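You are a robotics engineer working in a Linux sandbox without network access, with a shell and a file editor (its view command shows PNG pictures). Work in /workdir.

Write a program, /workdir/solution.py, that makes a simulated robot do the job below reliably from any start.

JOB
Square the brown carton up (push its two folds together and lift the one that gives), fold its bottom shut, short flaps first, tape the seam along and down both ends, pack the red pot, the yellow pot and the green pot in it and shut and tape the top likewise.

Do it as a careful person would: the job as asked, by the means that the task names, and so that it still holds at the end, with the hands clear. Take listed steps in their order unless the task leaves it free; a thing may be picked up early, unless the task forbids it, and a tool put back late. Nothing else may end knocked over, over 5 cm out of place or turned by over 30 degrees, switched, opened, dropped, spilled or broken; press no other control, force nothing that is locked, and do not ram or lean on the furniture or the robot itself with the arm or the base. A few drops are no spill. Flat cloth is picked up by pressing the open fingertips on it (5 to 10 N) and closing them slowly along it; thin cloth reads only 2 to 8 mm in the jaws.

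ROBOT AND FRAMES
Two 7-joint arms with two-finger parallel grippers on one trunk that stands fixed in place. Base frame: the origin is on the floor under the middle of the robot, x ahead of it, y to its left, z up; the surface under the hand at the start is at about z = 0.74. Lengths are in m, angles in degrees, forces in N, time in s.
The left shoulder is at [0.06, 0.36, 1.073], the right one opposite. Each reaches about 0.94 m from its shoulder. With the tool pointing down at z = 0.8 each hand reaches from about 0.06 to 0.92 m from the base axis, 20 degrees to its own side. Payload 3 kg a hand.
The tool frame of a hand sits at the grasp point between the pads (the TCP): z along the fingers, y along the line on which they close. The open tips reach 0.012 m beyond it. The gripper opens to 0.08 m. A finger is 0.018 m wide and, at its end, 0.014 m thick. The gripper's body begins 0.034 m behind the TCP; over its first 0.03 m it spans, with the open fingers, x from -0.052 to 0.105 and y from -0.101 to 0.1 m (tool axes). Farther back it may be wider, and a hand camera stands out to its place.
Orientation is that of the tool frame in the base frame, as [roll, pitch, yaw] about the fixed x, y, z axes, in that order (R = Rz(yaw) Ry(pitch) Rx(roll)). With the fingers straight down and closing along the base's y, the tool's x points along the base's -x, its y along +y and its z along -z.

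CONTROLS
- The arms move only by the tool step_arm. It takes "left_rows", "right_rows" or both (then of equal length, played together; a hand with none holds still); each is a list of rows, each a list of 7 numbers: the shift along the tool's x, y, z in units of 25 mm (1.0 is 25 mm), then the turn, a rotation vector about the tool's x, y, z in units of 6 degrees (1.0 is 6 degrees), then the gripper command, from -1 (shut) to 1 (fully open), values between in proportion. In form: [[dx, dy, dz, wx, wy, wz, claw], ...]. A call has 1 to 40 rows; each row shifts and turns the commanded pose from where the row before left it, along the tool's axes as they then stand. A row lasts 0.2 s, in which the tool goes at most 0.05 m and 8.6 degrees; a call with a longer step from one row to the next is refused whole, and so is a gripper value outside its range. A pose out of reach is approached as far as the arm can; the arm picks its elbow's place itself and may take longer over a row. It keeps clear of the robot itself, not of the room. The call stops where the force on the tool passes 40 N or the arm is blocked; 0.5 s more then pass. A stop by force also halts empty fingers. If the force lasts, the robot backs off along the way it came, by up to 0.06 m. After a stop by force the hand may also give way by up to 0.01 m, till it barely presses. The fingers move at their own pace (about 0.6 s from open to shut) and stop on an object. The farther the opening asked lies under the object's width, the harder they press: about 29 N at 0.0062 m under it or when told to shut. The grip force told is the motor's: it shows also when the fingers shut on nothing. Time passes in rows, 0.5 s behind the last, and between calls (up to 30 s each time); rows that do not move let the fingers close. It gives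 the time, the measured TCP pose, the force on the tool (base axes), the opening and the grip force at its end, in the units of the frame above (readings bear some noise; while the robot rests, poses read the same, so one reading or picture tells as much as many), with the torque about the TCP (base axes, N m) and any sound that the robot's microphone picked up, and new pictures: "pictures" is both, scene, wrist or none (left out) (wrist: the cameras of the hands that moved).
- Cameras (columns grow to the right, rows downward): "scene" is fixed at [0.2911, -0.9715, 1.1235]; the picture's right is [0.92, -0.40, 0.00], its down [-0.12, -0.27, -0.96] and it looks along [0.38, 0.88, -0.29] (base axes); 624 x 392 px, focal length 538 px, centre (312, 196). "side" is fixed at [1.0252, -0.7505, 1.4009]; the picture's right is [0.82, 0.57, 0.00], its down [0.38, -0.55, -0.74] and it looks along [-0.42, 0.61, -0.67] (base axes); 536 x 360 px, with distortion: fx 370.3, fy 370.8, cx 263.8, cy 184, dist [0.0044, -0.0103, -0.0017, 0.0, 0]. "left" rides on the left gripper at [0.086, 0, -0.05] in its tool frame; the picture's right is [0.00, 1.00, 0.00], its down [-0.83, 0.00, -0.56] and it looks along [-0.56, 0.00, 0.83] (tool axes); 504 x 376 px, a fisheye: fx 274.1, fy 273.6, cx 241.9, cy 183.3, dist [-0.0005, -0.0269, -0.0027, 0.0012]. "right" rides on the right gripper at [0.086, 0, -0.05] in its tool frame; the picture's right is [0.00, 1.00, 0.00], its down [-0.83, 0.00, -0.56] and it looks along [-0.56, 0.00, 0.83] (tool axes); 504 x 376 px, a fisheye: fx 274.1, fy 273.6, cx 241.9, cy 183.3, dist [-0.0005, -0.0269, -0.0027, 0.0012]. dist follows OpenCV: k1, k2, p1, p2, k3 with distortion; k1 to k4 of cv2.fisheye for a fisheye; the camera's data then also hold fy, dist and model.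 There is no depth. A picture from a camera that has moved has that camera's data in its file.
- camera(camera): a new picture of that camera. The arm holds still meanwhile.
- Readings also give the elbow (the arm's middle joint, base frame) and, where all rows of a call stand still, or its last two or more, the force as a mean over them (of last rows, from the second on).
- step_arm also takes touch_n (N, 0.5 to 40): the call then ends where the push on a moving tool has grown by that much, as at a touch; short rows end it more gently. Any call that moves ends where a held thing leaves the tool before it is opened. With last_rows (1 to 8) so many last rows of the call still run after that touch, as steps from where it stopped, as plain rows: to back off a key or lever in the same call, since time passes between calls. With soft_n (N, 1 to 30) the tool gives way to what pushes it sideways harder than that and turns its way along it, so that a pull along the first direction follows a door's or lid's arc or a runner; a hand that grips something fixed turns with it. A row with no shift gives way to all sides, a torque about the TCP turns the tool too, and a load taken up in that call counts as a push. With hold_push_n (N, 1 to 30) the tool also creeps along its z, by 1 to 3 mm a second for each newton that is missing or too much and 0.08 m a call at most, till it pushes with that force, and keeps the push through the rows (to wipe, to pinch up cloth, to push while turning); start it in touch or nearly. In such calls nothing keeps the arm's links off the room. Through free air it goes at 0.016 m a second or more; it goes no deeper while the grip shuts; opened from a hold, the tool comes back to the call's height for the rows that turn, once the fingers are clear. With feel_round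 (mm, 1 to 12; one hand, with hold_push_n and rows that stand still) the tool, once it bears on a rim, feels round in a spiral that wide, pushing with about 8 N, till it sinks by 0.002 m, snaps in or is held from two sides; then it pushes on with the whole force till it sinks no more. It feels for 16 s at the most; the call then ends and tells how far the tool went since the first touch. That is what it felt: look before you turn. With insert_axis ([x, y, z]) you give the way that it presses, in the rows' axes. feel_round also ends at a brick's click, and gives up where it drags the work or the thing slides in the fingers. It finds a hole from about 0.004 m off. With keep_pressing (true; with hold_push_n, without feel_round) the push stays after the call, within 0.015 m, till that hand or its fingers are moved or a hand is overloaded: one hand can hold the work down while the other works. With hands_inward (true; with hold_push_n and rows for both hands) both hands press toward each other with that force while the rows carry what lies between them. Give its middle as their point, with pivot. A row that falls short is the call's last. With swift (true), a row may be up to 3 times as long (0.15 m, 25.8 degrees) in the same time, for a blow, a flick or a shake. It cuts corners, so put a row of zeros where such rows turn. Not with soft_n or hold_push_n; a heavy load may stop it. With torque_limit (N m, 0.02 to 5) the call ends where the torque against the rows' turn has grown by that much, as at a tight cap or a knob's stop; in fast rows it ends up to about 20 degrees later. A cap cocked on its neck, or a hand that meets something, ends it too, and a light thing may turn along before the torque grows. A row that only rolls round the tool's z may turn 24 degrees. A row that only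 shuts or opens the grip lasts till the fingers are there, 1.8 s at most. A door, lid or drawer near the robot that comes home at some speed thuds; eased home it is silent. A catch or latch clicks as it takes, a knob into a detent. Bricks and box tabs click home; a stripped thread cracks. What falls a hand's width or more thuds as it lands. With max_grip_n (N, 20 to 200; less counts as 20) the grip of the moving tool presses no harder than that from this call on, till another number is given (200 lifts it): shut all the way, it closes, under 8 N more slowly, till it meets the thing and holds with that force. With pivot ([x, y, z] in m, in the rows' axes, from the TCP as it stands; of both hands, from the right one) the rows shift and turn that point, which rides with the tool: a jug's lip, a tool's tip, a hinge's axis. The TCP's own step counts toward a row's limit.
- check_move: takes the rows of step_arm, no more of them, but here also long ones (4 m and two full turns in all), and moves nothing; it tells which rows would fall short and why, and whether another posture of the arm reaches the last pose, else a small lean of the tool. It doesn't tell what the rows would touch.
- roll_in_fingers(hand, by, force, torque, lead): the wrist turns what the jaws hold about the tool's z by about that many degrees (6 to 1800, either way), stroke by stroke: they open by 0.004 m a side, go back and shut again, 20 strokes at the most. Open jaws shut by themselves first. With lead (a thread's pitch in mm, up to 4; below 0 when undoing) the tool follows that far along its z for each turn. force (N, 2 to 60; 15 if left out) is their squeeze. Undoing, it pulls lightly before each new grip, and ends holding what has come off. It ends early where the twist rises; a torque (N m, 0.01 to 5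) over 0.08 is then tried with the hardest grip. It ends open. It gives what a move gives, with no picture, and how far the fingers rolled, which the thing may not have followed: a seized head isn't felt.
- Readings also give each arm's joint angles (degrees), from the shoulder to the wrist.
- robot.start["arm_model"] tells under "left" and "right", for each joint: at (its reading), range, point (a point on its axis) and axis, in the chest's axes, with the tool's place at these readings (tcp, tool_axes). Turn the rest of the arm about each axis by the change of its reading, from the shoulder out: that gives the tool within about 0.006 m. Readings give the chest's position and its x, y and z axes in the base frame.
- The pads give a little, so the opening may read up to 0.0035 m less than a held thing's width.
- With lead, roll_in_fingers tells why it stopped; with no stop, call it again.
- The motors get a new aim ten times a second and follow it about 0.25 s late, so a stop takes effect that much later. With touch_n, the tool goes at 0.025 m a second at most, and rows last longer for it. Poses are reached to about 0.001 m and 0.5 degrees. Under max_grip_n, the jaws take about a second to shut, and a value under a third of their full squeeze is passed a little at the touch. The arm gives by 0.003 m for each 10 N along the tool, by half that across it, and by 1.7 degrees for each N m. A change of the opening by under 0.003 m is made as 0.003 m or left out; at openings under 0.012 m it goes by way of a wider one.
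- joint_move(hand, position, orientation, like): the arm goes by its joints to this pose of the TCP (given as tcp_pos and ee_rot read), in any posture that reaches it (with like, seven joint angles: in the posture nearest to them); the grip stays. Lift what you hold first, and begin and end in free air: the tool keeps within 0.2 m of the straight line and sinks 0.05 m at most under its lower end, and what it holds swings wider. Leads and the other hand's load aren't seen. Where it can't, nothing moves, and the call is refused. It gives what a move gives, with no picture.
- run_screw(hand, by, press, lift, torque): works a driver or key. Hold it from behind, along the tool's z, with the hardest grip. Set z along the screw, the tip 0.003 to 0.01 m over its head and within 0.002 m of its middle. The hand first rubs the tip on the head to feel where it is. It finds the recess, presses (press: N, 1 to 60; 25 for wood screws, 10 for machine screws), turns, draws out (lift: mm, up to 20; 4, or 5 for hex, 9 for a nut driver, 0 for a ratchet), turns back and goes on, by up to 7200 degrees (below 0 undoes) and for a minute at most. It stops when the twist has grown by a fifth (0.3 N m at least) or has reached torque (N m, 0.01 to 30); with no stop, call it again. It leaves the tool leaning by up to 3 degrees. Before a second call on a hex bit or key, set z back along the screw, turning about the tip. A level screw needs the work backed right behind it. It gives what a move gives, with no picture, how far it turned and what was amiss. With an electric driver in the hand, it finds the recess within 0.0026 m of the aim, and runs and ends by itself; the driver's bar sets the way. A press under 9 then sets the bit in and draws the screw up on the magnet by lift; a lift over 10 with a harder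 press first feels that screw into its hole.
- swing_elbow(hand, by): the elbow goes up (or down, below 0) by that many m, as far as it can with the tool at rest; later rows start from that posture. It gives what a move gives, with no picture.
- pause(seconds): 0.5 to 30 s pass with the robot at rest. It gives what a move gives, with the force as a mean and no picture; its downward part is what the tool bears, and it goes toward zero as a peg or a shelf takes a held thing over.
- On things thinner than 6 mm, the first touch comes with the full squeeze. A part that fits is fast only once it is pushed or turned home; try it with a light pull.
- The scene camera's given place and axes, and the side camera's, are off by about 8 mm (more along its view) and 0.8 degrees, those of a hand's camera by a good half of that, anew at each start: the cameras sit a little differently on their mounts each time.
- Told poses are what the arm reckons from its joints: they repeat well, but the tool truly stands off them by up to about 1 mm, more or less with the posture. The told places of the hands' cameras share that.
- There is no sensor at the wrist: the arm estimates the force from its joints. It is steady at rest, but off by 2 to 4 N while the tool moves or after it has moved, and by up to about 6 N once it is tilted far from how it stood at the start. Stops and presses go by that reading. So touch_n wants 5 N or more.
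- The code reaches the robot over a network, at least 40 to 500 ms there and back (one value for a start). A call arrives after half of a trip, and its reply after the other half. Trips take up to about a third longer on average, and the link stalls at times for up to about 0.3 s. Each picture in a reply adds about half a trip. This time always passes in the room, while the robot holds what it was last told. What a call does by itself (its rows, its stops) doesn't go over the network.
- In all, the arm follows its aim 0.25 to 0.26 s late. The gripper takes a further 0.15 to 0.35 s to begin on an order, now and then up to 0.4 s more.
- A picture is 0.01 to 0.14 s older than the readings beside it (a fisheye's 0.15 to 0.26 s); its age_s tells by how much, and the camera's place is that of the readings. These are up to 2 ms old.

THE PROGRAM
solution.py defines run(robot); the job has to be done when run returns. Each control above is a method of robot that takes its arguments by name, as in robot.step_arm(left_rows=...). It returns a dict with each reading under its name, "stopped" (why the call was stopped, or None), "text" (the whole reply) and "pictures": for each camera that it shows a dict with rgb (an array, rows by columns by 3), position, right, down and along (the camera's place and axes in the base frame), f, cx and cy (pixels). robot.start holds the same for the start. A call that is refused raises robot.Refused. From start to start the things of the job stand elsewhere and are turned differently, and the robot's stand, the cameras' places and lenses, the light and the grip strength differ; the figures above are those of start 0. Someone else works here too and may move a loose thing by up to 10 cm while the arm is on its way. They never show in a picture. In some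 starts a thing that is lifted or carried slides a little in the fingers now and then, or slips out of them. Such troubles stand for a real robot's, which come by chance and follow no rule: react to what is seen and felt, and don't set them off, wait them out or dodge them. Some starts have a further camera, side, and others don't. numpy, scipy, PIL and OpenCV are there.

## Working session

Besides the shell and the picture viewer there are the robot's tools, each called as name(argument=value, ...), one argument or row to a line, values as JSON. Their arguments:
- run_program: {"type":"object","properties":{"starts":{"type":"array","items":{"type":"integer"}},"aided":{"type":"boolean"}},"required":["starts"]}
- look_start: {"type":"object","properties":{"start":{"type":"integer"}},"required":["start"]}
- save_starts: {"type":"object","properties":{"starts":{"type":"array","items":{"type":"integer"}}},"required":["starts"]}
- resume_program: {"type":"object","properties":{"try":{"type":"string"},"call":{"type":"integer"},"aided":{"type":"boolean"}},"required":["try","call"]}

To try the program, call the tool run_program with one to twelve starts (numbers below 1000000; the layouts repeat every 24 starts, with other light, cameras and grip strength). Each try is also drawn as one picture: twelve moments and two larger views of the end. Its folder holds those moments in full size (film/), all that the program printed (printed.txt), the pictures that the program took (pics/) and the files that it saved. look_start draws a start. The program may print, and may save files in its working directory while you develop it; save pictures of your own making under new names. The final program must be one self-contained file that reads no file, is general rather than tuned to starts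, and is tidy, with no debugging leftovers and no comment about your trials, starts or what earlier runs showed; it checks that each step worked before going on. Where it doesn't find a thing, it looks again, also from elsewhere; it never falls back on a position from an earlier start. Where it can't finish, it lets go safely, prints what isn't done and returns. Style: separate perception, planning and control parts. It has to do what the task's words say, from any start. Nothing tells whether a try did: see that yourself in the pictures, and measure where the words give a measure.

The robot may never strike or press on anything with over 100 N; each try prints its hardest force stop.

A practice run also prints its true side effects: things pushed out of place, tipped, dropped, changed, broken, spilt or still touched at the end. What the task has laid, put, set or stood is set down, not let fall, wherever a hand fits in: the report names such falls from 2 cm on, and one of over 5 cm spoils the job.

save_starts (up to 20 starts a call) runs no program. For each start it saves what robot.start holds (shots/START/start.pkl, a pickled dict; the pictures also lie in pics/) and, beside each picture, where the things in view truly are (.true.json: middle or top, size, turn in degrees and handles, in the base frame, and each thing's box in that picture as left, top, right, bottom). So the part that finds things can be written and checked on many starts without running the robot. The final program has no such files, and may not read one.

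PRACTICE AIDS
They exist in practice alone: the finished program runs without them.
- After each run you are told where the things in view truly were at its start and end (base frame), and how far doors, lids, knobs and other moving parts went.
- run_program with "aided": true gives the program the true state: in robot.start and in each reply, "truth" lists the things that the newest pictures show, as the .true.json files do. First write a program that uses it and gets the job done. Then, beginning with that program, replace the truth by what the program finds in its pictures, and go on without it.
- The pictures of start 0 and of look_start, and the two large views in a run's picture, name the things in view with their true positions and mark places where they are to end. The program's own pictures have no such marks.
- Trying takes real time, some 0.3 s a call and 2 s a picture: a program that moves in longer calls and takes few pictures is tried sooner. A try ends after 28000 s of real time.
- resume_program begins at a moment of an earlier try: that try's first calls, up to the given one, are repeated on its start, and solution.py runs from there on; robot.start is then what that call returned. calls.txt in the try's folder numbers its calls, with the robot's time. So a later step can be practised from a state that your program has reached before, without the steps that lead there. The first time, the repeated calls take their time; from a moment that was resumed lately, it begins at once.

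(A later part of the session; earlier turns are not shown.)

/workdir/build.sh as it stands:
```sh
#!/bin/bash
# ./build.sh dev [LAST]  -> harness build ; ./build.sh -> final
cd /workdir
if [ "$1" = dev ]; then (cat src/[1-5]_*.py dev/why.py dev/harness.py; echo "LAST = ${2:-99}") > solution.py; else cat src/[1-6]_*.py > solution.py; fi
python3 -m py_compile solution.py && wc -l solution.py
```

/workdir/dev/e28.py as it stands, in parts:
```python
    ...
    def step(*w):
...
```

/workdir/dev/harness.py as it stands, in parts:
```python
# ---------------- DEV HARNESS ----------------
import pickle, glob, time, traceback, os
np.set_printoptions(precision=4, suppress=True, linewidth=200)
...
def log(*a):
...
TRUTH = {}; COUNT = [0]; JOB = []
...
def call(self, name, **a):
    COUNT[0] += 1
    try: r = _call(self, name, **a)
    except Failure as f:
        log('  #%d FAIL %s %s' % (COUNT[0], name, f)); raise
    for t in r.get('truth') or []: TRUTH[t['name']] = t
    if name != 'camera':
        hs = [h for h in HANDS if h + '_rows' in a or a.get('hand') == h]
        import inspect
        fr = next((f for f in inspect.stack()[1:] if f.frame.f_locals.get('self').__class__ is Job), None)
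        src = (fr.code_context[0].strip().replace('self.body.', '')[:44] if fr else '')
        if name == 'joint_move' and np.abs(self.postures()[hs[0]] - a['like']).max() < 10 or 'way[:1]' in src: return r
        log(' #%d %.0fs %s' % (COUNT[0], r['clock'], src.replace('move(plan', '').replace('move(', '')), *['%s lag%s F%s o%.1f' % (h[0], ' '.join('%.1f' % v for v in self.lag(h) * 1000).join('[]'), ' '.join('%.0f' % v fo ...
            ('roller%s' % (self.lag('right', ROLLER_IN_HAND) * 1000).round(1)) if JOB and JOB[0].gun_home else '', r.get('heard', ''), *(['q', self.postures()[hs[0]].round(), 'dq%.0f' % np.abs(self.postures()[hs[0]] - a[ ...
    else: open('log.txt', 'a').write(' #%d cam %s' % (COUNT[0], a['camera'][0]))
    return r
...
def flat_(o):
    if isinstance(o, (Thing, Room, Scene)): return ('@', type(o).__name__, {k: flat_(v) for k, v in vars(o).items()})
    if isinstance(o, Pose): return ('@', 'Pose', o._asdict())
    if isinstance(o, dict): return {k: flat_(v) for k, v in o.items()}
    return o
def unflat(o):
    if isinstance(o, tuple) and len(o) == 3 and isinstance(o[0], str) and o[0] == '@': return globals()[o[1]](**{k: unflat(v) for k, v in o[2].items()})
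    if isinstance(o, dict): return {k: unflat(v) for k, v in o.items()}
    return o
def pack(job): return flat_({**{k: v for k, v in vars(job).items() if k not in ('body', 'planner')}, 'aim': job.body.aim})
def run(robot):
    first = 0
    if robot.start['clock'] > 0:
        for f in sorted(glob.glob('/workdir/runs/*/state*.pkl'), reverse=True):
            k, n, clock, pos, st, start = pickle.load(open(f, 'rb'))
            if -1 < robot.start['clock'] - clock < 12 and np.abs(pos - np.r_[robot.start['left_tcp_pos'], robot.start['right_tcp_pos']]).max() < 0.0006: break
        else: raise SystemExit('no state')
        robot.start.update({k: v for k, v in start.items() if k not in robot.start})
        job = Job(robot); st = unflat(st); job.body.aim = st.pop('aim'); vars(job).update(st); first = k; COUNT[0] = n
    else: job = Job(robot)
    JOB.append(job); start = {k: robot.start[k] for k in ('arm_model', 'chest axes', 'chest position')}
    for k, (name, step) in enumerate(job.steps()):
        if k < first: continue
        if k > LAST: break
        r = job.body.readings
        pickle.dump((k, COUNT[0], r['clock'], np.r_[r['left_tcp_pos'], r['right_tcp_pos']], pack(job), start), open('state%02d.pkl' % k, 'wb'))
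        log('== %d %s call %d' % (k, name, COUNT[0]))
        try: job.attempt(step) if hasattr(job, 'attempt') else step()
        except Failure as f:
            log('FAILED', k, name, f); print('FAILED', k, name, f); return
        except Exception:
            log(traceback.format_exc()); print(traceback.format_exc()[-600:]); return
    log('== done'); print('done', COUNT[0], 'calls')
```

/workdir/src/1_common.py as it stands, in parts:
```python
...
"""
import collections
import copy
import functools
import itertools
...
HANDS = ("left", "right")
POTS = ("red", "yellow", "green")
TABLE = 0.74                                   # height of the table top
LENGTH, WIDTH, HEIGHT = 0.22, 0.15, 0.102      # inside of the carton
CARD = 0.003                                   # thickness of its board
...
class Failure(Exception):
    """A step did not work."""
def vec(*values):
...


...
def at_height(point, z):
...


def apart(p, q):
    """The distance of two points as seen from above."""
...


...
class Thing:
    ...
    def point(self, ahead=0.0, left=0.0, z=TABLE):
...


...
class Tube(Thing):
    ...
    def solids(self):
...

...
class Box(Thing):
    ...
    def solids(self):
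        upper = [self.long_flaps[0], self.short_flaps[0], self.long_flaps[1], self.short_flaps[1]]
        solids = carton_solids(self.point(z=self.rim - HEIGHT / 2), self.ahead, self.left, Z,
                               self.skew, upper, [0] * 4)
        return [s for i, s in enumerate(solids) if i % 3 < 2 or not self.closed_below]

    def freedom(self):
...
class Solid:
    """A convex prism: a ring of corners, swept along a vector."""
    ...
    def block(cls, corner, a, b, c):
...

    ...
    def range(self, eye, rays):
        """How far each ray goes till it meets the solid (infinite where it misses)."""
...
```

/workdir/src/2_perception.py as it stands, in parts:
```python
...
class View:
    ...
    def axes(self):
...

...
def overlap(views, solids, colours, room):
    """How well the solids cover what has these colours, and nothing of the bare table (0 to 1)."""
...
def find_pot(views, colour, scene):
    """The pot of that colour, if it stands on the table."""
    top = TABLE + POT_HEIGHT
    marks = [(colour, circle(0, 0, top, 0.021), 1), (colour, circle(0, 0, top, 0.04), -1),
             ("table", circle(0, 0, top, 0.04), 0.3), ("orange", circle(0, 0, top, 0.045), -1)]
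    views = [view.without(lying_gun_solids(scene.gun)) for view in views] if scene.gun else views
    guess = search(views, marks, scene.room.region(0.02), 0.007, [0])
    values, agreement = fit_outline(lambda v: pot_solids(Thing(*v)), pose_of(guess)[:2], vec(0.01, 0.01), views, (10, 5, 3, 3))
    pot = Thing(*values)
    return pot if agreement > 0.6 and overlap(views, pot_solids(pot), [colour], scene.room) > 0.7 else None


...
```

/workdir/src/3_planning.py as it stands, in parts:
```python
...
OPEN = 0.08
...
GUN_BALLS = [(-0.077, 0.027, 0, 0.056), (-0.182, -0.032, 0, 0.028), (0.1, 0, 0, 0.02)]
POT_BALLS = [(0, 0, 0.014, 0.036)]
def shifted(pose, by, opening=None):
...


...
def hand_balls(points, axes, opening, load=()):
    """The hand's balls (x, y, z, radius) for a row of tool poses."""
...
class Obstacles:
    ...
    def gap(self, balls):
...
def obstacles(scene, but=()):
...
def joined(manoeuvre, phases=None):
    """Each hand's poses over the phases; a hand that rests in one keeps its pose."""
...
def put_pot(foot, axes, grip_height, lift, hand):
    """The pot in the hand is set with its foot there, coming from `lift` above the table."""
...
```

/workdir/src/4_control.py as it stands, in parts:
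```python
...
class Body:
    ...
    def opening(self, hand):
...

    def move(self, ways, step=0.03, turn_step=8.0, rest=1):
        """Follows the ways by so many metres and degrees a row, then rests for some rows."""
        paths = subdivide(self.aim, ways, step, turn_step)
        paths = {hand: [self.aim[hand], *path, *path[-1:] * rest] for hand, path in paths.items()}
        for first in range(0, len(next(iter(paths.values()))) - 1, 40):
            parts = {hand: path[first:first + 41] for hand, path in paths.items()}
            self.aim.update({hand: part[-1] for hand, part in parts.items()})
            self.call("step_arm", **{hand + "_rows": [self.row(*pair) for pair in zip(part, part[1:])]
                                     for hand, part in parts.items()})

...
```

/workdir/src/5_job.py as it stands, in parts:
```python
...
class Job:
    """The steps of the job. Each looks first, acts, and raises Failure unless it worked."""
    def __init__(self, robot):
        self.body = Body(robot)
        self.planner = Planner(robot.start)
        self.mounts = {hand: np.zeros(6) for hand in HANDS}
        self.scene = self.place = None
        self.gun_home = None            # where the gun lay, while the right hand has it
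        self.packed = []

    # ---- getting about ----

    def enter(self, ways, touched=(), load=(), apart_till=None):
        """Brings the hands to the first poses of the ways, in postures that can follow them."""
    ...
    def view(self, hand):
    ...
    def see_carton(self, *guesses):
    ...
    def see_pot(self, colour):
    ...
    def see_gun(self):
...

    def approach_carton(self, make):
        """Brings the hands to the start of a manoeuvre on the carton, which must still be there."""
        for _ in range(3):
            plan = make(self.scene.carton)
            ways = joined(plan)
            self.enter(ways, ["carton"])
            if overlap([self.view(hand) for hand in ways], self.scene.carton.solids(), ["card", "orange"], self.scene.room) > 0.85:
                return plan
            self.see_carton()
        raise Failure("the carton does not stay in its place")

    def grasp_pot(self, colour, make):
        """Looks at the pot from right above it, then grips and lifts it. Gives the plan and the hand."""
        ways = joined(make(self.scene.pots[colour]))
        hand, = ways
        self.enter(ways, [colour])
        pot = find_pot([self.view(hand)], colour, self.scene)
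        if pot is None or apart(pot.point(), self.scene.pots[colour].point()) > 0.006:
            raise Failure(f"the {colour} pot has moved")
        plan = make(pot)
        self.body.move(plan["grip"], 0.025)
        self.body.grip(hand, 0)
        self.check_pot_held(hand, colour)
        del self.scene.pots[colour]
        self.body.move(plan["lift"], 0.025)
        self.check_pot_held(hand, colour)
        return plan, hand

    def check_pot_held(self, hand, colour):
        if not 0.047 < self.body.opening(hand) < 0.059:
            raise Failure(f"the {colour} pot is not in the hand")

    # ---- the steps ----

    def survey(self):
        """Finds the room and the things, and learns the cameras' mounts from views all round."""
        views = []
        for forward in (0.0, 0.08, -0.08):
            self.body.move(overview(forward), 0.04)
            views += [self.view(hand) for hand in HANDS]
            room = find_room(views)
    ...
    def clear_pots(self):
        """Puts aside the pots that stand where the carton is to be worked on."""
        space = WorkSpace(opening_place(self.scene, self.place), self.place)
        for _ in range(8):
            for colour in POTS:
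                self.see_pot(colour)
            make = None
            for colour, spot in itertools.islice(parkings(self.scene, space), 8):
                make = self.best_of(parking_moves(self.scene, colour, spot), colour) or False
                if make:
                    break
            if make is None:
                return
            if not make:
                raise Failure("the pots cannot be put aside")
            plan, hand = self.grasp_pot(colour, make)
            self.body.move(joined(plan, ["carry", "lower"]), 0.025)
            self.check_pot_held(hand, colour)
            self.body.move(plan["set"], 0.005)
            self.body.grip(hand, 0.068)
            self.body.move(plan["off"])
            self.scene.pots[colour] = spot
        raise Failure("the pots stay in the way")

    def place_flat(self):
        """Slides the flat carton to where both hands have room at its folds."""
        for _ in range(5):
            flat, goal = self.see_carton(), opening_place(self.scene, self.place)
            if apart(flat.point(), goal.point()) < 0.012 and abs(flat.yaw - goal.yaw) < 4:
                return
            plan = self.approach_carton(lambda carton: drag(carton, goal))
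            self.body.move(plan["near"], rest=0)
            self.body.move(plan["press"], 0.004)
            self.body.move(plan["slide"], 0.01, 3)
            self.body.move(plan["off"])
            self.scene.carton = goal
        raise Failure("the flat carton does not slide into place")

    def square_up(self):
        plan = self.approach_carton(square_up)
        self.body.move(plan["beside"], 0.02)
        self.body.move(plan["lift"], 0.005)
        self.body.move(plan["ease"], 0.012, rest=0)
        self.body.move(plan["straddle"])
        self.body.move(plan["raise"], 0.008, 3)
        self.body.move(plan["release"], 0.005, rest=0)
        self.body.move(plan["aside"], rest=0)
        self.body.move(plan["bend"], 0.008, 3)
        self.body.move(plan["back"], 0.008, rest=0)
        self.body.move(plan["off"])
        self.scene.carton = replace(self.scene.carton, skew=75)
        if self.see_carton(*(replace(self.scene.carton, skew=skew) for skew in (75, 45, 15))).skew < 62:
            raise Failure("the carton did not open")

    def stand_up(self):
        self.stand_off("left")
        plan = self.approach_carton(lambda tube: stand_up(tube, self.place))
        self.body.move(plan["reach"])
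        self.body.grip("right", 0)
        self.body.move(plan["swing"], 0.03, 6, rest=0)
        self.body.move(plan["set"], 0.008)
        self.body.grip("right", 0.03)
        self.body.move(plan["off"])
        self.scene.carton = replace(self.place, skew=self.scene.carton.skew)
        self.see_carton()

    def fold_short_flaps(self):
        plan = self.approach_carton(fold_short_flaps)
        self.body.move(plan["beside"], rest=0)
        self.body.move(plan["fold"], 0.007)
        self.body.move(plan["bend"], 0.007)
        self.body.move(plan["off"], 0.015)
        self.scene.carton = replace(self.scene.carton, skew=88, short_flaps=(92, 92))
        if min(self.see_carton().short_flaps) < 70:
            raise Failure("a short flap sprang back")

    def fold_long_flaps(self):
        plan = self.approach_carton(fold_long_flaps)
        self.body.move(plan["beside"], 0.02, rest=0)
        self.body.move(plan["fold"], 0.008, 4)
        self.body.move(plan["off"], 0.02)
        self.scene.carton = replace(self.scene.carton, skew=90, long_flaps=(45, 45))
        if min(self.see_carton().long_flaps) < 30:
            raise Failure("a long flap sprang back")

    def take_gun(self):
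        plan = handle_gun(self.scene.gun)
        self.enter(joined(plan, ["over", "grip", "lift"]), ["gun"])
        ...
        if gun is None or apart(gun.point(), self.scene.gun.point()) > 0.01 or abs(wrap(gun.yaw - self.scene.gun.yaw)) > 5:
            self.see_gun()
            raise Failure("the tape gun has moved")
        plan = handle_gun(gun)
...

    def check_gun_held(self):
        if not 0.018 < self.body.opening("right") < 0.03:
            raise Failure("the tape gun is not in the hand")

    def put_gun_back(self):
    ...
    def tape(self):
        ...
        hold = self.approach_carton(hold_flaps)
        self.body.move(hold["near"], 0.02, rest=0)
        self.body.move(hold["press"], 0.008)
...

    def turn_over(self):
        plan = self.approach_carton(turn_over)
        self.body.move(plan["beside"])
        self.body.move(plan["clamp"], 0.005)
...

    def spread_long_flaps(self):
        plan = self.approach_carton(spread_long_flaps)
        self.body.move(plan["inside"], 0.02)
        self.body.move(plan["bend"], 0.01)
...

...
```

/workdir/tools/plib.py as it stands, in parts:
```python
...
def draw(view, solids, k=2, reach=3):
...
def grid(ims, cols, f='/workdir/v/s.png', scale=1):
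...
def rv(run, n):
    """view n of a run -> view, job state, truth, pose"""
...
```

```bash
cd /workdir && cut -c1-230 runs/052_start0/log.txt | tail -n +22; ls runs/052_start0/view*
```

```text
 #200 422s ["set"], 0.005) r lag[-0.0 0.2 -0.7] F[0 1 -1] o21.8 roller[ 0.1 -0.6 -1.5] 
 #201 424s grip("right", 0.06) r lag[0.2 0.1 0.0] F[0 1 1] o59.9 roller[ 0.3 -0.7 -1. ] 
 #202 426s ["off"]) r lag[0.4 0.4 -0.6] F[-2 2 -0] o59.9  
 #206 cam l #207 cam r ov0.98    find_carton B(0.6289 -0.0855 -22.8 89.4 0.0 90/89 92/92) | front [0.661, -0.016, 0.866] yaw 157.0 tilt 90 M [ 0.6295 -0.086   0.917 ] bb=90 fb=90 lb=90 rb=90 rw=88
== 8 turn it over call 207
 #211 cam l #212 cam r ov0.98 #213 448s ["beside"]) l lag[-0.2 -0.3 -0.4] F[1 -1 -1] o0.0 r lag[0.1 0.3 0.4] F[-1 2 1] o79.9  
 #214 450s ["clamp"], 0.005) l lag[-4.4 -9.0 0.8] F[7 13 -2] o0.0 r lag[1.7 7.0 -0.2] F[-9 -12 4] o79.9  
 #215 452s ["lift"], 0.015) l lag[-5.2 -8.9 0.2] F[8 14 -3] o0.0 r lag[1.3 6.7 1.2] F[-8 -12 -1] o79.9  
 #216 460s ["turn"], 0.015, 6) l lag[-4.8 -8.5 0.5] F[8 12 -2] o0.0 r lag[1.8 7.0 1.4] F[-9 -12 2] o79.9  
 #217 464s ["set"], 0.01) l lag[-4.8 -9.0 -1.0] F[8 13 2] o0.0 r lag[1.3 7.0 -0.2] F[-7 -12 5] o79.9  
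 #218 468s ["off"], 0.015) l lag[0.3 0.5 -0.4] F[1 2 -0] o0.0 r lag[-0.2 0.1 -0.0] F[-2 3 2] o79.9  
 #222 cam l #223 cam r ov0.86 ov0.86    find_carton B(0.6294 -0.0850 -22.7 90.0 1.0 0/1 2/-2) | front [0.656, -0.012, 0.792] yaw -23.0 tilt 90 M [ 0.6275 -0.0835  0.843 ] bb=90 fb=90 lb=90 rb=90 rw=88
== 9 open its top call 223
 #227 cam l #228 cam r ov0.99 #229 489s ["inside"], 0.02) l lag[-0.0 -0.2 0.1] F[2 0 -1] o49.8 r lag[0.2 -0.3 0.3] F[1 2 -1] o49.8  
 #230 494s ["bend"], 0.01) l lag[-0.3 1.5 -3.4] F[0 -4 6] o49.8 r lag[-0.9 -0.5 -2.8] F[1 4 8] o50.1  
 #231 498s ["off"], 0.02) l lag[-0.3 -0.3 0.8] F[1 -0 1] o49.8 r lag[0.2 -0.5 -0.2] F[-1 0 2] o49.8  
 #235 cam l #236 cam r ov0.80 ov0.80    find_carton None | front [0.655, -0.012, 0.792] yaw -23.0 tilt 90 M [ 0.6275 -0.0835  0.843 ] bb=90 bt=-53 fb=90 ft=-53 lb=90 rb=90 rw=88
 #240 cam l #241 cam r ov0.82 ov0.82    find_carton None | front [0.655, -0.012, 0.792] yaw -23.0 tilt 90 M [ 0.6275 -0.0835  0.843 ] bb=90 bt=-53 fb=90 ft=-53 lb=90 rb=90 rw=88
 #247 cam l ov0.82 ov0.82    find_carton None | front [0.655, -0.012, 0.792] yaw -23.0 tilt 90 M [ 0.6275 -0.0835  0.843 ] bb=90 bt=-53 fb=90 ft=-53 lb=90 rb=90 rw=88
 #252 cam r ov0.83 ov0.83    find_carton None | front [0.655, -0.012, 0.792] yaw -23.0 tilt 90 M [ 0.6275 -0.0835  0.843 ] bb=90 bt=-53 fb=90 ft=-53 lb=90 rb=90 rw=88
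 #257 cam l ov0.83 ov0.83    find_carton None | front [0.655, -0.012, 0.792] yaw -23.0 tilt 90 M [ 0.6275 -0.0835  0.843 ] bb=90 bt=-53 fb=90 ft=-53 lb=90 rb=90 rw=88
FAILED 9 open its top the carton is not to be seen
runs/052_start0/view166.pkl
runs/052_start0/view169.pkl
runs/052_start0/view171.pkl
runs/052_start0/view174.pkl
runs/052_start0/view179.pkl
runs/052_start0/view180.pkl
runs/052_start0/view198.pkl
runs/052_start0/view206.pkl
runs/052_start0/view207.pkl
runs/052_start0/view211.pkl
runs/052_start0/view212.pkl
runs/052_start0/view222.pkl
runs/052_start0/view223.pkl
runs/052_start0/view227.pkl
runs/052_start0/view228.pkl
runs/052_start0/view235.pkl
runs/052_start0/view236.pkl
runs/052_start0/view240.pkl
runs/052_start0/view241.pkl
runs/052_start0/view247.pkl
runs/052_start0/view252.pkl
runs/052_start0/view257.pkl
```

```bash
cd /workdir && python3 - <<'E'
p='src/1_common.py'; s=open(p).read()
s=s.replace('''        return [s for i, s in enumerate(solids) if i % 3 < 2 or not self.closed_below]
''','''        if not self.closed_below:
            return solids
        floor = Solid.block(self.point(-LENGTH / 2, -WIDTH / 2), LENGTH * self.ahead, WIDTH * self.left, CARD * Z)
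        return [solid for i, solid in enumerate(solids) if i % 3 < 2] + [floor]
''')
open(p,'w').write(s)
E
./build.sh dev; python3 - <<'E'
exec(open('/workdir/tools/plib.py').read())
ims=[]
for n in (166,169,171,179,206,207,222,223,235):
    v,st,T,pose=rv(52,n); ims.append(draw(v,[],1))
grid(ims,3)
E
```

```text
1838 solution.py
```

View /workdir/v/s.png

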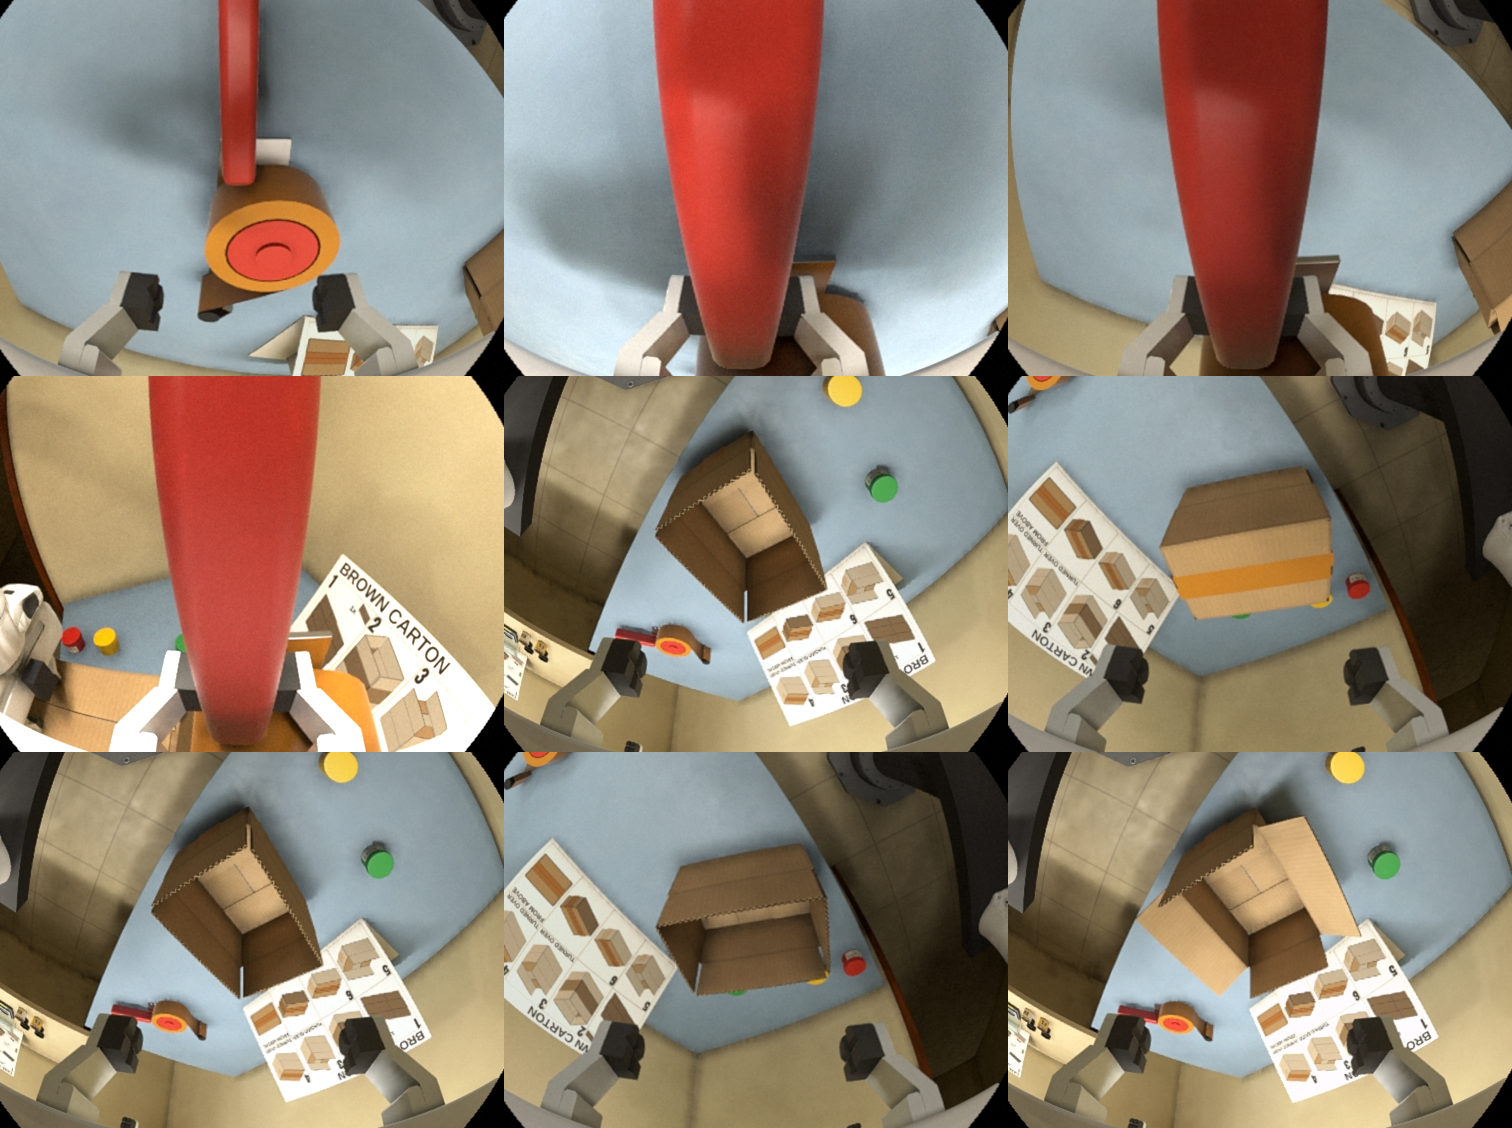

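resume_program(
  try="052_start0",
  call=223,
  aided=true,
)

```text
start 0: the program ran to its end; ended at 517 s after 20 calls; force stops 0; side effects: none; picture: runs/053_start0/film.png
truly, at the start (base frame, m): brown carton middle [0.647, -0.251, 0.742], turned -72.0 degrees; red pot middle [0.556, -0.072, 0.76], turned -54.0 degrees; brown carton inside top [0.605, -0.264, 0.818], turned -72.0 degrees; yellow pot middle [0.594, 0.06, 0.76], turned -157.0 degrees; green pot middle [0.672, -0.059, 0.76], turned -122.0 degrees; brown carton back bottom flap middle [0.608, -0.42, 0.751], turned to 0.0 degrees (shut 90.0, open 0.0); brown carton front bottom flap middle [0.563, -0.277, 0.742], turned to 0.0 degrees (shut 90.0, open 0.0); brown carton right bottom flap middle [0.622, -0.453, 0.744], turned to -0.0 degrees (shut 90.0, open 0.0); brown carton left bottom flap middle [0.556, -0.243, 0.748], turned to 0.0 degrees (shut 90.0, open 0.0); brown carton back wall middle [0.693, -0.394, 0.751], turned to 178.0 degrees (shut 90.0, open 0.0); brown carton right wall middle [0.703, -0.427, 0.744], turned to 2.0 degrees (shut 90.0, open 0.0); brown carton left wall middle [0.637, -0.217, 0.748], turned to 2.0 degrees (shut 90.0, open 0.0); red tape gun middle [0.675, -0.592, 0.769], turned 22.0 degrees; brown carton back top flap middle [0.777, -0.367, 0.751], turned to 0.0 degrees (shut 90.0, open 0.0); brown carton front top flap middle [0.732, -0.224, 0.742], turned to 0.0 degrees (shut 90.0, open 0.0); brown carton right top flap middle [0.784, -0.401, 0.744], turned to -0.0 degrees (shut 90.0, open 0.0)
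truly, at the end (base frame, m): brown carton middle [0.655, -0.013, 0.792], turned -23.0 degrees; red pot middle [0.556, 0.26, 0.76], turned -53.0 degrees; brown carton inside top [0.625, -0.084, 0.748], turned -23.0 degrees; yellow pot middle [0.614, 0.18, 0.76], turned -157.0 degrees; green pot middle [0.795, 0.105, 0.76], turned -121.0 degrees; brown carton left wall middle [0.524, -0.041, 0.792], turned to 88.4 degrees (shut 90.0, open 0.0); brown carton front top flap middle [0.667, 0.015, 0.866], turned to -52.9 degrees (shut 90.0, open 0.0); brown carton left bottom flap middle [0.559, -0.055, 0.746], turned to 89.9 degrees (shut 90.0, open 0.0); brown carton left top flap middle [0.524, -0.041, 0.877], turned to 0.0 degrees (shut 90.0, open 0.0); brown carton front bottom flap middle [0.64, -0.048, 0.742], turned to 90.2 degrees (shut 90.0, open 0.0); brown carton back top flap middle [0.587, -0.184, 0.866], turned to -53.5 degrees (shut 90.0, open 0.0); brown carton back bottom flap middle [0.614, -0.121, 0.742], turned to 90.0 degrees (shut 90.0, open 0.0); brown carton right top flap middle [0.73, -0.128, 0.877], turned to -0.0 degrees (shut 90.0, open 0.0); brown carton right bottom flap middle [0.694, -0.114, 0.746], turned to 89.9 degrees (shut 90.0, open 0.0); brown carton back wall middle [0.599, -0.156, 0.792], turned to 91.6 degrees (shut 90.0, open 0.0); brown carton right wall middle [0.73, -0.128, 0.792], turned to 88.4 degrees (shut 90.0, open 0.0)
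truly, parts that move: brown carton back bottom flap turns from 90 (shut) to 0 (open) degrees: 0 at the start, 0 to 90.3 on the way, 90 at the end; brown carton front bottom flap turns from 90 (shut) to 0 (open) degrees: 0 at the start, 0 to 90.3 on the way, 90.2 at the end; brown carton right bottom flap turns from 90 (shut) to 0 (open) degrees: -0 at the start, -0 to 90.3 on the way, 89.9 at the end; brown carton left bottom flap turns from 90 (shut) to 0 (open) degrees: 0 at the start, 0 to 90.2 on the way, 89.9 at the end; brown carton back wall turns from 90 (shut) to 0 (open) degrees: 178 at the start, 91.6 to 178 on the way, 91.6 at the end; brown carton right wall turns from 90 (shut) to 0 (open) degrees: 2 at the start, 2 to 88.4 on the way, 88.4 at the end; brown carton left wall turns from 90 (shut) to 0 (open) degrees: 2 at the start, 2 to 88.4 on the way, 88.4 at the end; brown carton back top flap turns from 90 (shut) to 0 (open) degrees: 0 at the start, -103.8 to 1 on the way, -53.5 at the end
FAILED 10 pack the red pot the red pot is not in the hand
```

```bash
cd /workdir && cut -c1-230 runs/053_start0/log.txt | tail -n 9; ls runs/053_start0/pics runs/053_start0/film; tail -8 runs/053_start0/calls.txt
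```

```text
 #230 493s ["bend"], 0.01) l lag[0.3 1.2 -3.6] F[0 -3 5] o49.7 r lag[-0.7 -1.1 -2.3] F[1 4 7] o50.0  
 #231 497s ["off"], 0.02) l lag[-0.2 -0.5 0.5] F[1 -0 1] o49.8 r lag[0.2 -0.0 0.0] F[-1 2 2] o49.8  
 #235 cam l #236 cam r ov0.99    find_carton B(0.6276 -0.0837 -22.3 90.1 1.0 -53/-51 -0/-1) | front [0.655, -0.013, 0.792] yaw -23.0 tilt 90 M [ 0.627  -0.0845  0.843 ] bb=90 bt=-54 fb=90 ft=-53 lb=90 rb=90 rw=88
== 10 pack the red pot call 236
 #237 cam l #238 cam r ov0.73    find_pot red T(0.5244 0.2084 0.0) | [0.524, 0.21, 0.76]
 #241 cam l ov0.96    find_pot red T(0.5242 0.2103 0.0) | [0.524, 0.21, 0.76]
 #242 514s ["grip"], 0.025) l lag[0.2 -0.6 0.7] F[3 -0 1] o73.8  
 #243 517s grip(hand, 0) l lag[0.3 -0.2 0.6] F[3 -0 1] o0.0  
FAILED 10 pack the red pot the red pot is not in the hand
runs/053_start0/film:
00_321s.png
01_339s.png
02_358s.png
03_358s.png
04_379s.png
05_402s.png
06_424s.png
07_448s.png
08_474s.png
09_474s.png
10_500s.png
11_517s.png

runs/053_start0/pics:
269_right.json
269_right.png
273_left.json
273_left.png
274_right.json
274_right.png
282_left.json
282_left.png
283_right.json
283_right.png
284_left.json
284_left.png
285_right.json
285_right.png
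288_left.json
288_left.png
236 505.0 s camera
237 505.9 s camera
238 506.6 s camera
239 509.7 s joint_move
240 511.3 s step_arm
241 511.7 s camera
242 514.0 s step_arm
243 516.9 s step_arm
```

```bash
cd /workdir
python3 - <<'E'
p='src/4_control.py'; s=open(p).read()
s=s.replace('''    def move(self, ways, step=0.03, turn_step=8.0, rest=1):''','''    def move(self, ways, step=0.03, turn_step=8.0, rest=1, **options):''')
s=s.replace('''                                     for hand, part in parts.items()})

''','''                                     for hand, part in parts.items()}, **options)

    def creep(self, ways):
        """Follows ways that should be free; a touch ends the move."""
        self.move(ways, 0.01, touch_n=10)

''')
open(p,'w').write(s)

p='src/2_perception.py'; s=open(p).read()
s=s.replace("[colour], scene.room) > 0.7 else None","[colour], scene.room) > 0.55 else None")
open(p,'w').write(s)

p='src/5_job.py'; s=open(p).read()
s=s.replace('''        self.packed = []

''','''        self.carried = None             # hand, colour and way back of the pot that is held
        self.packed = []

''')
a=s.index('    def approach_carton'); b=s.index('    # ---- the steps')
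s=s[:a]+'''    def check_carton(self):
        views = [self.view(hand) for hand in HANDS if hand == "left" or not self.gun_home]
        if overlap(views, self.scene.carton.solids(), ["card", "orange"], self.scene.room) < 0.85:
            raise Failure("the carton has moved")

    def approach_carton(self, make):
        """Brings the hands through a manoeuvre's first two phases, which end close by the carton."""
        plan = make(self.scene.carton)
        self.enter(joined(plan), ["carton"])
        self.check_carton()
        self.body.creep(list(plan.values())[1])
        self.check_carton()
        return plan

    def grasp_pot(self, colour, make):
        """Looks at the pot from right above it, then grips and lifts it. Gives the plan and the hand."""
        ways = joined(make(self.scene.pots[colour]))
        hand, = ways
        self.enter(ways, [colour])
        pot = find_pot([self.view(hand)], colour, self.scene)
        if pot is None or apart(pot.point(), self.scene.pots[colour].point()) > 0.006:
            raise Failure(f"the {colour} pot has moved")
        plan = make(pot)
        self.body.creep(plan["grip"])
        self.body.grip(hand, 0)
        self.carried = hand, colour, plan["grip"][hand][-1]
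        self.check_pot_held()
        del self.scene.pots[colour]
        self.view(hand)
        self.body.move(plan["lift"], 0.025)
        self.view(hand)
        self.check_pot_held()
        return plan, hand

    def holds_pot(self):
        return self.carried and 0.047 < self.body.opening(self.carried[0]) < 0.059

    def check_pot_held(self):
        if not self.holds_pot():
            raise Failure(f"the {self.carried[1]} pot is not in the hand")

    def set_pot_down(self, plan):
        hand = self.carried[0]
        self.view(hand)
        self.body.move(plan["lower"], 0.015)
        self.check_pot_held()
        self.body.move(plan["set"], 0.004)
        self.body.grip(hand, 0.068)
        self.carried = None
        self.body.move(plan["off"], 0.02)

    # ---- recovering ----

    def back_off(self, hand):
        """Takes a hand up and away from what it may touch."""
        pose = self.body.aim[hand]
        holding = self.gun_home and hand == "right" or self.carried and self.carried[0] == hand
        if obstacles(self.scene).gap(hand_balls(*pose, GUN_BALLS if holding else ())) > 0.05:
            return
        if not holding:
            pose = shifted(pose, 0, max(pose.opening, min(self.body.opening(hand) + 0.02, OPEN)))
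            self.body.grip(hand, pose.opening)
        level = pose.axes[2, 2] > -0.5 and not holding
        back = shifted(pose, -0.045 * pose.axes[:, 2] * level + 0.01 * Z)
        self.body.move({hand: [back, shifted(back, np.clip(1.03 - back.point[2], 0.04, 0.2) * Z)]}, 0.015)

    def let_go(self):
        """Puts back what the hands hold and takes them clear."""
        self.carried = self.holds_pot() and self.carried
        self.gun_home = self.holds_gun() and self.gun_home
        for hand in HANDS:
            with contextlib.suppress(Failure):
                self.back_off(hand)
        if self.gun_home:
            self.put_gun_back()
        if self.carried:
            hand, colour, grip = self.carried
            height = grip.point[2] - TABLE
            plan = put_pot(at_height(grip.point, TABLE), grip.axes, height, 0.085, hand)
            self.enter(joined(plan), [colour], POT_BALLS)
            self.set_pot_down(plan)

    def look_round(self):
        """Finds all the loose things anew."""
        self.see_carton()
        self.see_gun()
        for colour in POTS:
            if colour not in self.packed:
                self.see_pot(colour)

    def attempt(self, step, tries=4):
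        for number in range(tries):
            try:
                if number and self.place:
                    self.look_round()
                return step()
            except Failure as failure:
                print(f"{failure}.".capitalize())
                if self.scene:
                    self.let_go()
                if number == tries - 1:
                    raise

'''+s[b:]
s=s.replace('''            self.body.move(joined(plan, ["carry", "lower"]), 0.025)
            self.check_pot_held(hand, colour)
            self.body.move(plan["set"], 0.005)
            self.body.grip(hand, 0.068)
            self.body.move(plan["off"])
''','''            self.body.move(plan["carry"], 0.025)
            self.set_pot_down(plan)
''').replace("plan, hand = self.grasp_pot(colour, make)","plan, _ = self.grasp_pot(colour, make)")
s=s.replace('''            self.body.move(plan["near"], rest=0)
            self.body.move(plan["press"], 0.004)''','''            self.body.move(plan["press"], 0.004)''')
for line in ('self.body.move(plan["beside"], 0.02)','self.body.move(plan["reach"])','self.body.move(plan["beside"], rest=0)','self.body.move(plan["beside"], 0.02, rest=0)','self.body.move(hold["near"], 0.02, rest=0)','self.body.move(plan["beside"])','self.body.move(plan["inside"], 0.02)'):
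    assert s.count('        '+line+'\n')==1,line
    s=s.replace('        '+line+'\n','')
s=s.replace('''        self.check_pot_held(hand, colour)
        self.view(hand)
        self.body.move(plan["lower"], 0.015)
        self.body.move(plan["set"], 0.004)
        self.body.grip(hand, 0.068)
        self.body.move(plan["off"], 0.02)
''','''        self.check_pot_held()
        self.set_pot_down(plan)
''')
s=s.replace('''            self.see_gun()
            raise Failure("the tape gun has moved")''','''            raise Failure("the tape gun has moved")''')
s=s.replace('''        self.body.move(plan["grip"], 0.025)
        self.body.grip("right", 0)''','''        self.body.creep(plan["grip"])
        self.body.grip("right", 0)''')
s=s.replace('''    def check_gun_held(self):
        if not 0.018 < self.body.opening("right") < 0.03:
''','''    def holds_gun(self):
        return 0.018 < self.body.opening("right") < 0.03

    def check_gun_held(self):
        if not self.holds_gun():
''')
open(p,'w').write(s)
p='src/1_common.py'; s=open(p).read()
s=s.replace("import collections\n","import collections\nimport contextlib\n"); open(p,'w').write(s)

p='dev/harness.py'; s=open(p).read()
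s=s.replace('''    for t in r.get('truth') or []: TRUTH[t['name']] = t
''','''    for t in r.get('truth') or []:
        o = TRUTH.get(t['name']); TRUTH[t['name']] = t
        if name == 'camera' and JOB and ('pot' in t['name'] or 'gun' in t['name']):
            j = JOB[0]; hand = 'right' if 'gun' in t['name'] and j.gun_home else j.carried[0] if j.carried and j.carried[1] in t['name'] and 'pot' in t['name'] else None
            if hand:
                P = self.pose(hand, 0); open('log.txt', 'a').write(' INHAND %s %s tilt %s' % (t['name'][:6], ((vec(*t['centre']) - P.point) @ P.axes * 1000).round(), t.get('tilt')))
            elif o and apart(o['centre'], t['centre']) > 0.004: open('log.txt', 'a').write(' MOVED %s %s->%s tilt %s' % (t['name'][:6], o['centre'], t['centre'], t.get('tilt')))
''')
s=s.replace("def run(robot):","""_letgo = Job.let_go
def let_go(self):
    log('!! TROUBLE', sys.exc_info()[1]); _letgo(self)
Job.let_go = let_go
def run(robot):""").replace("import pickle,","import sys, pickle,")
s=s.replace("else: job = Job(robot)","else: job = Job(robot)")
open(p,'w').write(s)
E
./build.sh dev
```

```text
1912 solution.py
```

resume_program(
  try="053_start0",
  call=236,
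  aided=true,
)

```text
start 0: the program ran to its end; ended at 552 s after 29 calls; force stops 0; side effects: mail pot1 is still touched; picture: runs/054_start0/film.png
truly, at the start (base frame, m): brown carton middle [0.647, -0.251, 0.742], turned -72.0 degrees; red pot middle [0.556, -0.072, 0.76], turned -54.0 degrees; brown carton inside top [0.605, -0.264, 0.818], turned -72.0 degrees; yellow pot middle [0.594, 0.06, 0.76], turned -157.0 degrees; green pot middle [0.672, -0.059, 0.76], turned -122.0 degrees; brown carton back bottom flap middle [0.608, -0.42, 0.751], turned to 0.0 degrees (shut 90.0, open 0.0); brown carton front bottom flap middle [0.563, -0.277, 0.742], turned to 0.0 degrees (shut 90.0, open 0.0); brown carton right bottom flap middle [0.622, -0.453, 0.744], turned to -0.0 degrees (shut 90.0, open 0.0); brown carton left bottom flap middle [0.556, -0.243, 0.748], turned to 0.0 degrees (shut 90.0, open 0.0); brown carton back wall middle [0.693, -0.394, 0.751], turned to 178.0 degrees (shut 90.0, open 0.0); brown carton right wall middle [0.703, -0.427, 0.744], turned to 2.0 degrees (shut 90.0, open 0.0); brown carton left wall middle [0.637, -0.217, 0.748], turned to 2.0 degrees (shut 90.0, open 0.0); red tape gun middle [0.675, -0.592, 0.769], turned 22.0 degrees; brown carton back top flap middle [0.777, -0.367, 0.751], turned to 0.0 degrees (shut 90.0, open 0.0); brown carton front top flap middle [0.732, -0.224, 0.742], turned to 0.0 degrees (shut 90.0, open 0.0); brown carton right top flap middle [0.784, -0.401, 0.744], turned to -0.0 degrees (shut 90.0, open 0.0)
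truly, at the end (base frame, m): brown carton middle [0.655, -0.013, 0.792], turned -23.0 degrees; red pot middle [0.556, 0.26, 0.76], turned -53.0 degrees; brown carton inside top [0.625, -0.084, 0.748], turned -23.0 degrees; yellow pot middle [0.614, 0.18, 0.76], turned -157.0 degrees; green pot middle [0.795, 0.105, 0.76], turned -121.0 degrees; brown carton front top flap middle [0.667, 0.015, 0.866], turned to -52.9 degrees (shut 90.0, open 0.0); brown carton back top flap middle [0.587, -0.184, 0.866], turned to -53.5 degrees (shut 90.0, open 0.0); brown carton left wall middle [0.524, -0.041, 0.792], turned to 88.4 degrees (shut 90.0, open 0.0); brown carton left bottom flap middle [0.559, -0.055, 0.746], turned to 89.9 degrees (shut 90.0, open 0.0); brown carton left top flap middle [0.524, -0.041, 0.877], turned to 0.0 degrees (shut 90.0, open 0.0); brown carton front bottom flap middle [0.64, -0.048, 0.742], turned to 90.2 degrees (shut 90.0, open 0.0); brown carton right top flap middle [0.73, -0.128, 0.877], turned to -0.0 degrees (shut 90.0, open 0.0); brown carton back wall middle [0.599, -0.156, 0.792], turned to 91.6 degrees (shut 90.0, open 0.0); brown carton back bottom flap middle [0.614, -0.121, 0.742], turned to 90.0 degrees (shut 90.0, open 0.0); brown carton right bottom flap middle [0.694, -0.114, 0.746], turned to 89.9 degrees (shut 90.0, open 0.0); brown carton right wall middle [0.73, -0.128, 0.792], turned to 88.4 degrees (shut 90.0, open 0.0)
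truly, parts that move: brown carton back bottom flap turns from 90 (shut) to 0 (open) degrees: 0 at the start, 0 to 90.1 on the way, 90 at the end; brown carton front bottom flap turns from 90 (shut) to 0 (open) degrees: 0 at the start, 0 to 90.3 on the way, 90.2 at the end; brown carton right bottom flap turns from 90 (shut) to 0 (open) degrees: -0 at the start, -0 to 89.9 on the way, 89.9 at the end; brown carton left bottom flap turns from 90 (shut) to 0 (open) degrees: 0 at the start, 0 to 89.9 on the way, 89.9 at the end; brown carton back wall turns from 90 (shut) to 0 (open) degrees: 178 at the start, 91.6 to 178 on the way, 91.6 at the end; brown carton right wall turns from 90 (shut) to 0 (open) degrees: 2 at the start, 2 to 88.4 on the way, 88.4 at the end; brown carton left wall turns from 90 (shut) to 0 (open) degrees: 2 at the start, 2 to 88.4 on the way, 88.4 at the end; brown carton back top flap turns from 90 (shut) to 0 (open) degrees: 0 at the start, -103.8 to 0.2 on the way, -53.5 at the end
The red pot is not in the hand.
py", line 1503, in grasp_pot
    self.view(hand)
    ~~~~~~~~~^^^^^^
  File "solution.py", line 1872, in view
    pickle.dump((hand, {k: x for k, x in pic.items() if k != 'rgb'}, self.mounts[hand].copy(), pack(self), dict(TRUTH), self.body.pose(hand, 0)._asdict()), open('view%03d.pkl' % COUNT[0], 'wb'))
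    ~~~~~~~~~~~^^^^^^^^^^^^^^^^^^^^^^^^^^^^^^^^^^^^^^^^^^^^^^^^^^^^^^^^^^^^^^^^^^^^^^^^^^^^^^^^^^^^^^^^^^^^^^^^^^^^^^^^^^^^^^^^^^^^^^^^^^^^^^^^^^^^^^^^^^^^^^^^^^^^^^^^^^^^^^^^^^^^^^^^^^^^^^^^^^^
_pickle.PicklingError: Can't pickle <class '<run_path>.Pose'>: import of module '<run_path>' failed
```

```bash
cd /workdir && python3 - <<'E'
p='dev/harness.py'; s=open(p).read()
s=s.replace("""    if isinstance(o, dict): return {k: flat_(v) for k, v in o.items()}
""","""    if isinstance(o, dict): return {k: flat_(v) for k, v in o.items()}
    if isinstance(o, tuple): return tuple(flat_(v) for v in o)
""").replace("""    if isinstance(o, dict): return {k: unflat(v) for k, v in o.items()}
""","""    if isinstance(o, dict): return {k: unflat(v) for k, v in o.items()}
    if isinstance(o, tuple): return tuple(unflat(v) for v in o)
""").replace("print(traceback.format_exc()[-600:])","print(traceback.format_exc()[-150:])")
open(p,'w').write(s)
E
./build.sh dev
```

```text
1914 solution.py
```

resume_program(
  try="053_start0",
  call=236,
  aided=true,
)

```text
start 0: the program ran to its end; ended at 843 s after 160 calls; force stops 0; side effects: none; picture: runs/055_start0/film.png
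truly, at the start (base frame, m): brown carton middle [0.647, -0.251, 0.742], turned -72.0 degrees; red pot middle [0.556, -0.072, 0.76], turned -54.0 degrees; brown carton inside top [0.605, -0.264, 0.818], turned -72.0 degrees; yellow pot middle [0.594, 0.06, 0.76], turned -157.0 degrees; green pot middle [0.672, -0.059, 0.76], turned -122.0 degrees; brown carton back bottom flap middle [0.608, -0.42, 0.751], turned to 0.0 degrees (shut 90.0, open 0.0); brown carton front bottom flap middle [0.563, -0.277, 0.742], turned to 0.0 degrees (shut 90.0, open 0.0); brown carton right bottom flap middle [0.622, -0.453, 0.744], turned to -0.0 degrees (shut 90.0, open 0.0); brown carton left bottom flap middle [0.556, -0.243, 0.748], turned to 0.0 degrees (shut 90.0, open 0.0); brown carton back wall middle [0.693, -0.394, 0.751], turned to 178.0 degrees (shut 90.0, open 0.0); brown carton right wall middle [0.703, -0.427, 0.744], turned to 2.0 degrees (shut 90.0, open 0.0); brown carton left wall middle [0.637, -0.217, 0.748], turned to 2.0 degrees (shut 90.0, open 0.0); red tape gun middle [0.675, -0.592, 0.769], turned 22.0 degrees; brown carton back top flap middle [0.777, -0.367, 0.751], turned to 0.0 degrees (shut 90.0, open 0.0); brown carton front top flap middle [0.732, -0.224, 0.742], turned to 0.0 degrees (shut 90.0, open 0.0); brown carton right top flap middle [0.784, -0.401, 0.744], turned to -0.0 degrees (shut 90.0, open 0.0)
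truly, at the end (base frame, m): brown carton middle [0.655, -0.007, 0.792], turned -21.0 degrees; brown carton inside top [0.628, -0.078, 0.748], turned -21.0 degrees; green pot middle [0.626, -0.09, 0.803], turned -120.0 degrees; brown carton left top flap middle [0.561, -0.052, 0.839], turned to 90.0 degrees (shut 90.0, open 0.0); brown carton front top flap middle [0.642, -0.042, 0.843], turned to 90.3 degrees (shut 90.0, open 0.0); brown carton back top flap middle [0.618, -0.116, 0.843], turned to 90.2 degrees (shut 90.0, open 0.0); brown carton left wall middle [0.525, -0.04, 0.792], turned to 88.6 degrees (shut 90.0, open 0.0); brown carton right top flap middle [0.698, -0.106, 0.839], turned to 90.0 degrees (shut 90.0, open 0.0); brown carton back wall middle [0.604, -0.152, 0.792], turned to 91.4 degrees (shut 90.0, open 0.0); brown carton left bottom flap middle [0.561, -0.052, 0.745], turned to 89.7 degrees (shut 90.0, open 0.0); brown carton right wall middle [0.734, -0.119, 0.792], turned to 88.6 degrees (shut 90.0, open 0.0); brown carton front bottom flap middle [0.642, -0.042, 0.742], turned to 90.0 degrees (shut 90.0, open 0.0); brown carton back bottom flap middle [0.618, -0.116, 0.742], turned to 90.0 degrees (shut 90.0, open 0.0)
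truly, parts that move: brown carton back bottom flap turns from 90 (shut) to 0 (open) degrees: 0 at the start, 0 to 90.1 on the way, 90 at the end; brown carton front bottom flap turns from 90 (shut) to 0 (open) degrees: 0 at the start, 0 to 90.2 on the way, 90 at the end; brown carton right bottom flap turns from 90 (shut) to 0 (open) degrees: -0 at the start, -0 to 89.9 on the way, 89.8 at the end; brown carton left bottom flap turns from 90 (shut) to 0 (open) degrees: 0 at the start, 0 to 89.9 on the way, 89.7 at the end; brown carton back wall turns from 90 (shut) to 0 (open) degrees: 178 at the start, 91.4 to 178 on the way, 91.4 at the end; brown carton right wall turns from 90 (shut) to 0 (open) degrees: 2 at the start, 2 to 88.6 on the way, 88.6 at the end; brown carton left wall turns from 90 (shut) to 0 (open) degrees: 2 at the start, 2 to 88.7 on the way, 88.6 at the end; brown carton back top flap turns from 90 (shut) to 0 (open) degrees: 0 at the start, -53.5 to 90.3 on the way, 90.2 at the end
The red pot is not in the hand.
done 396 calls
```

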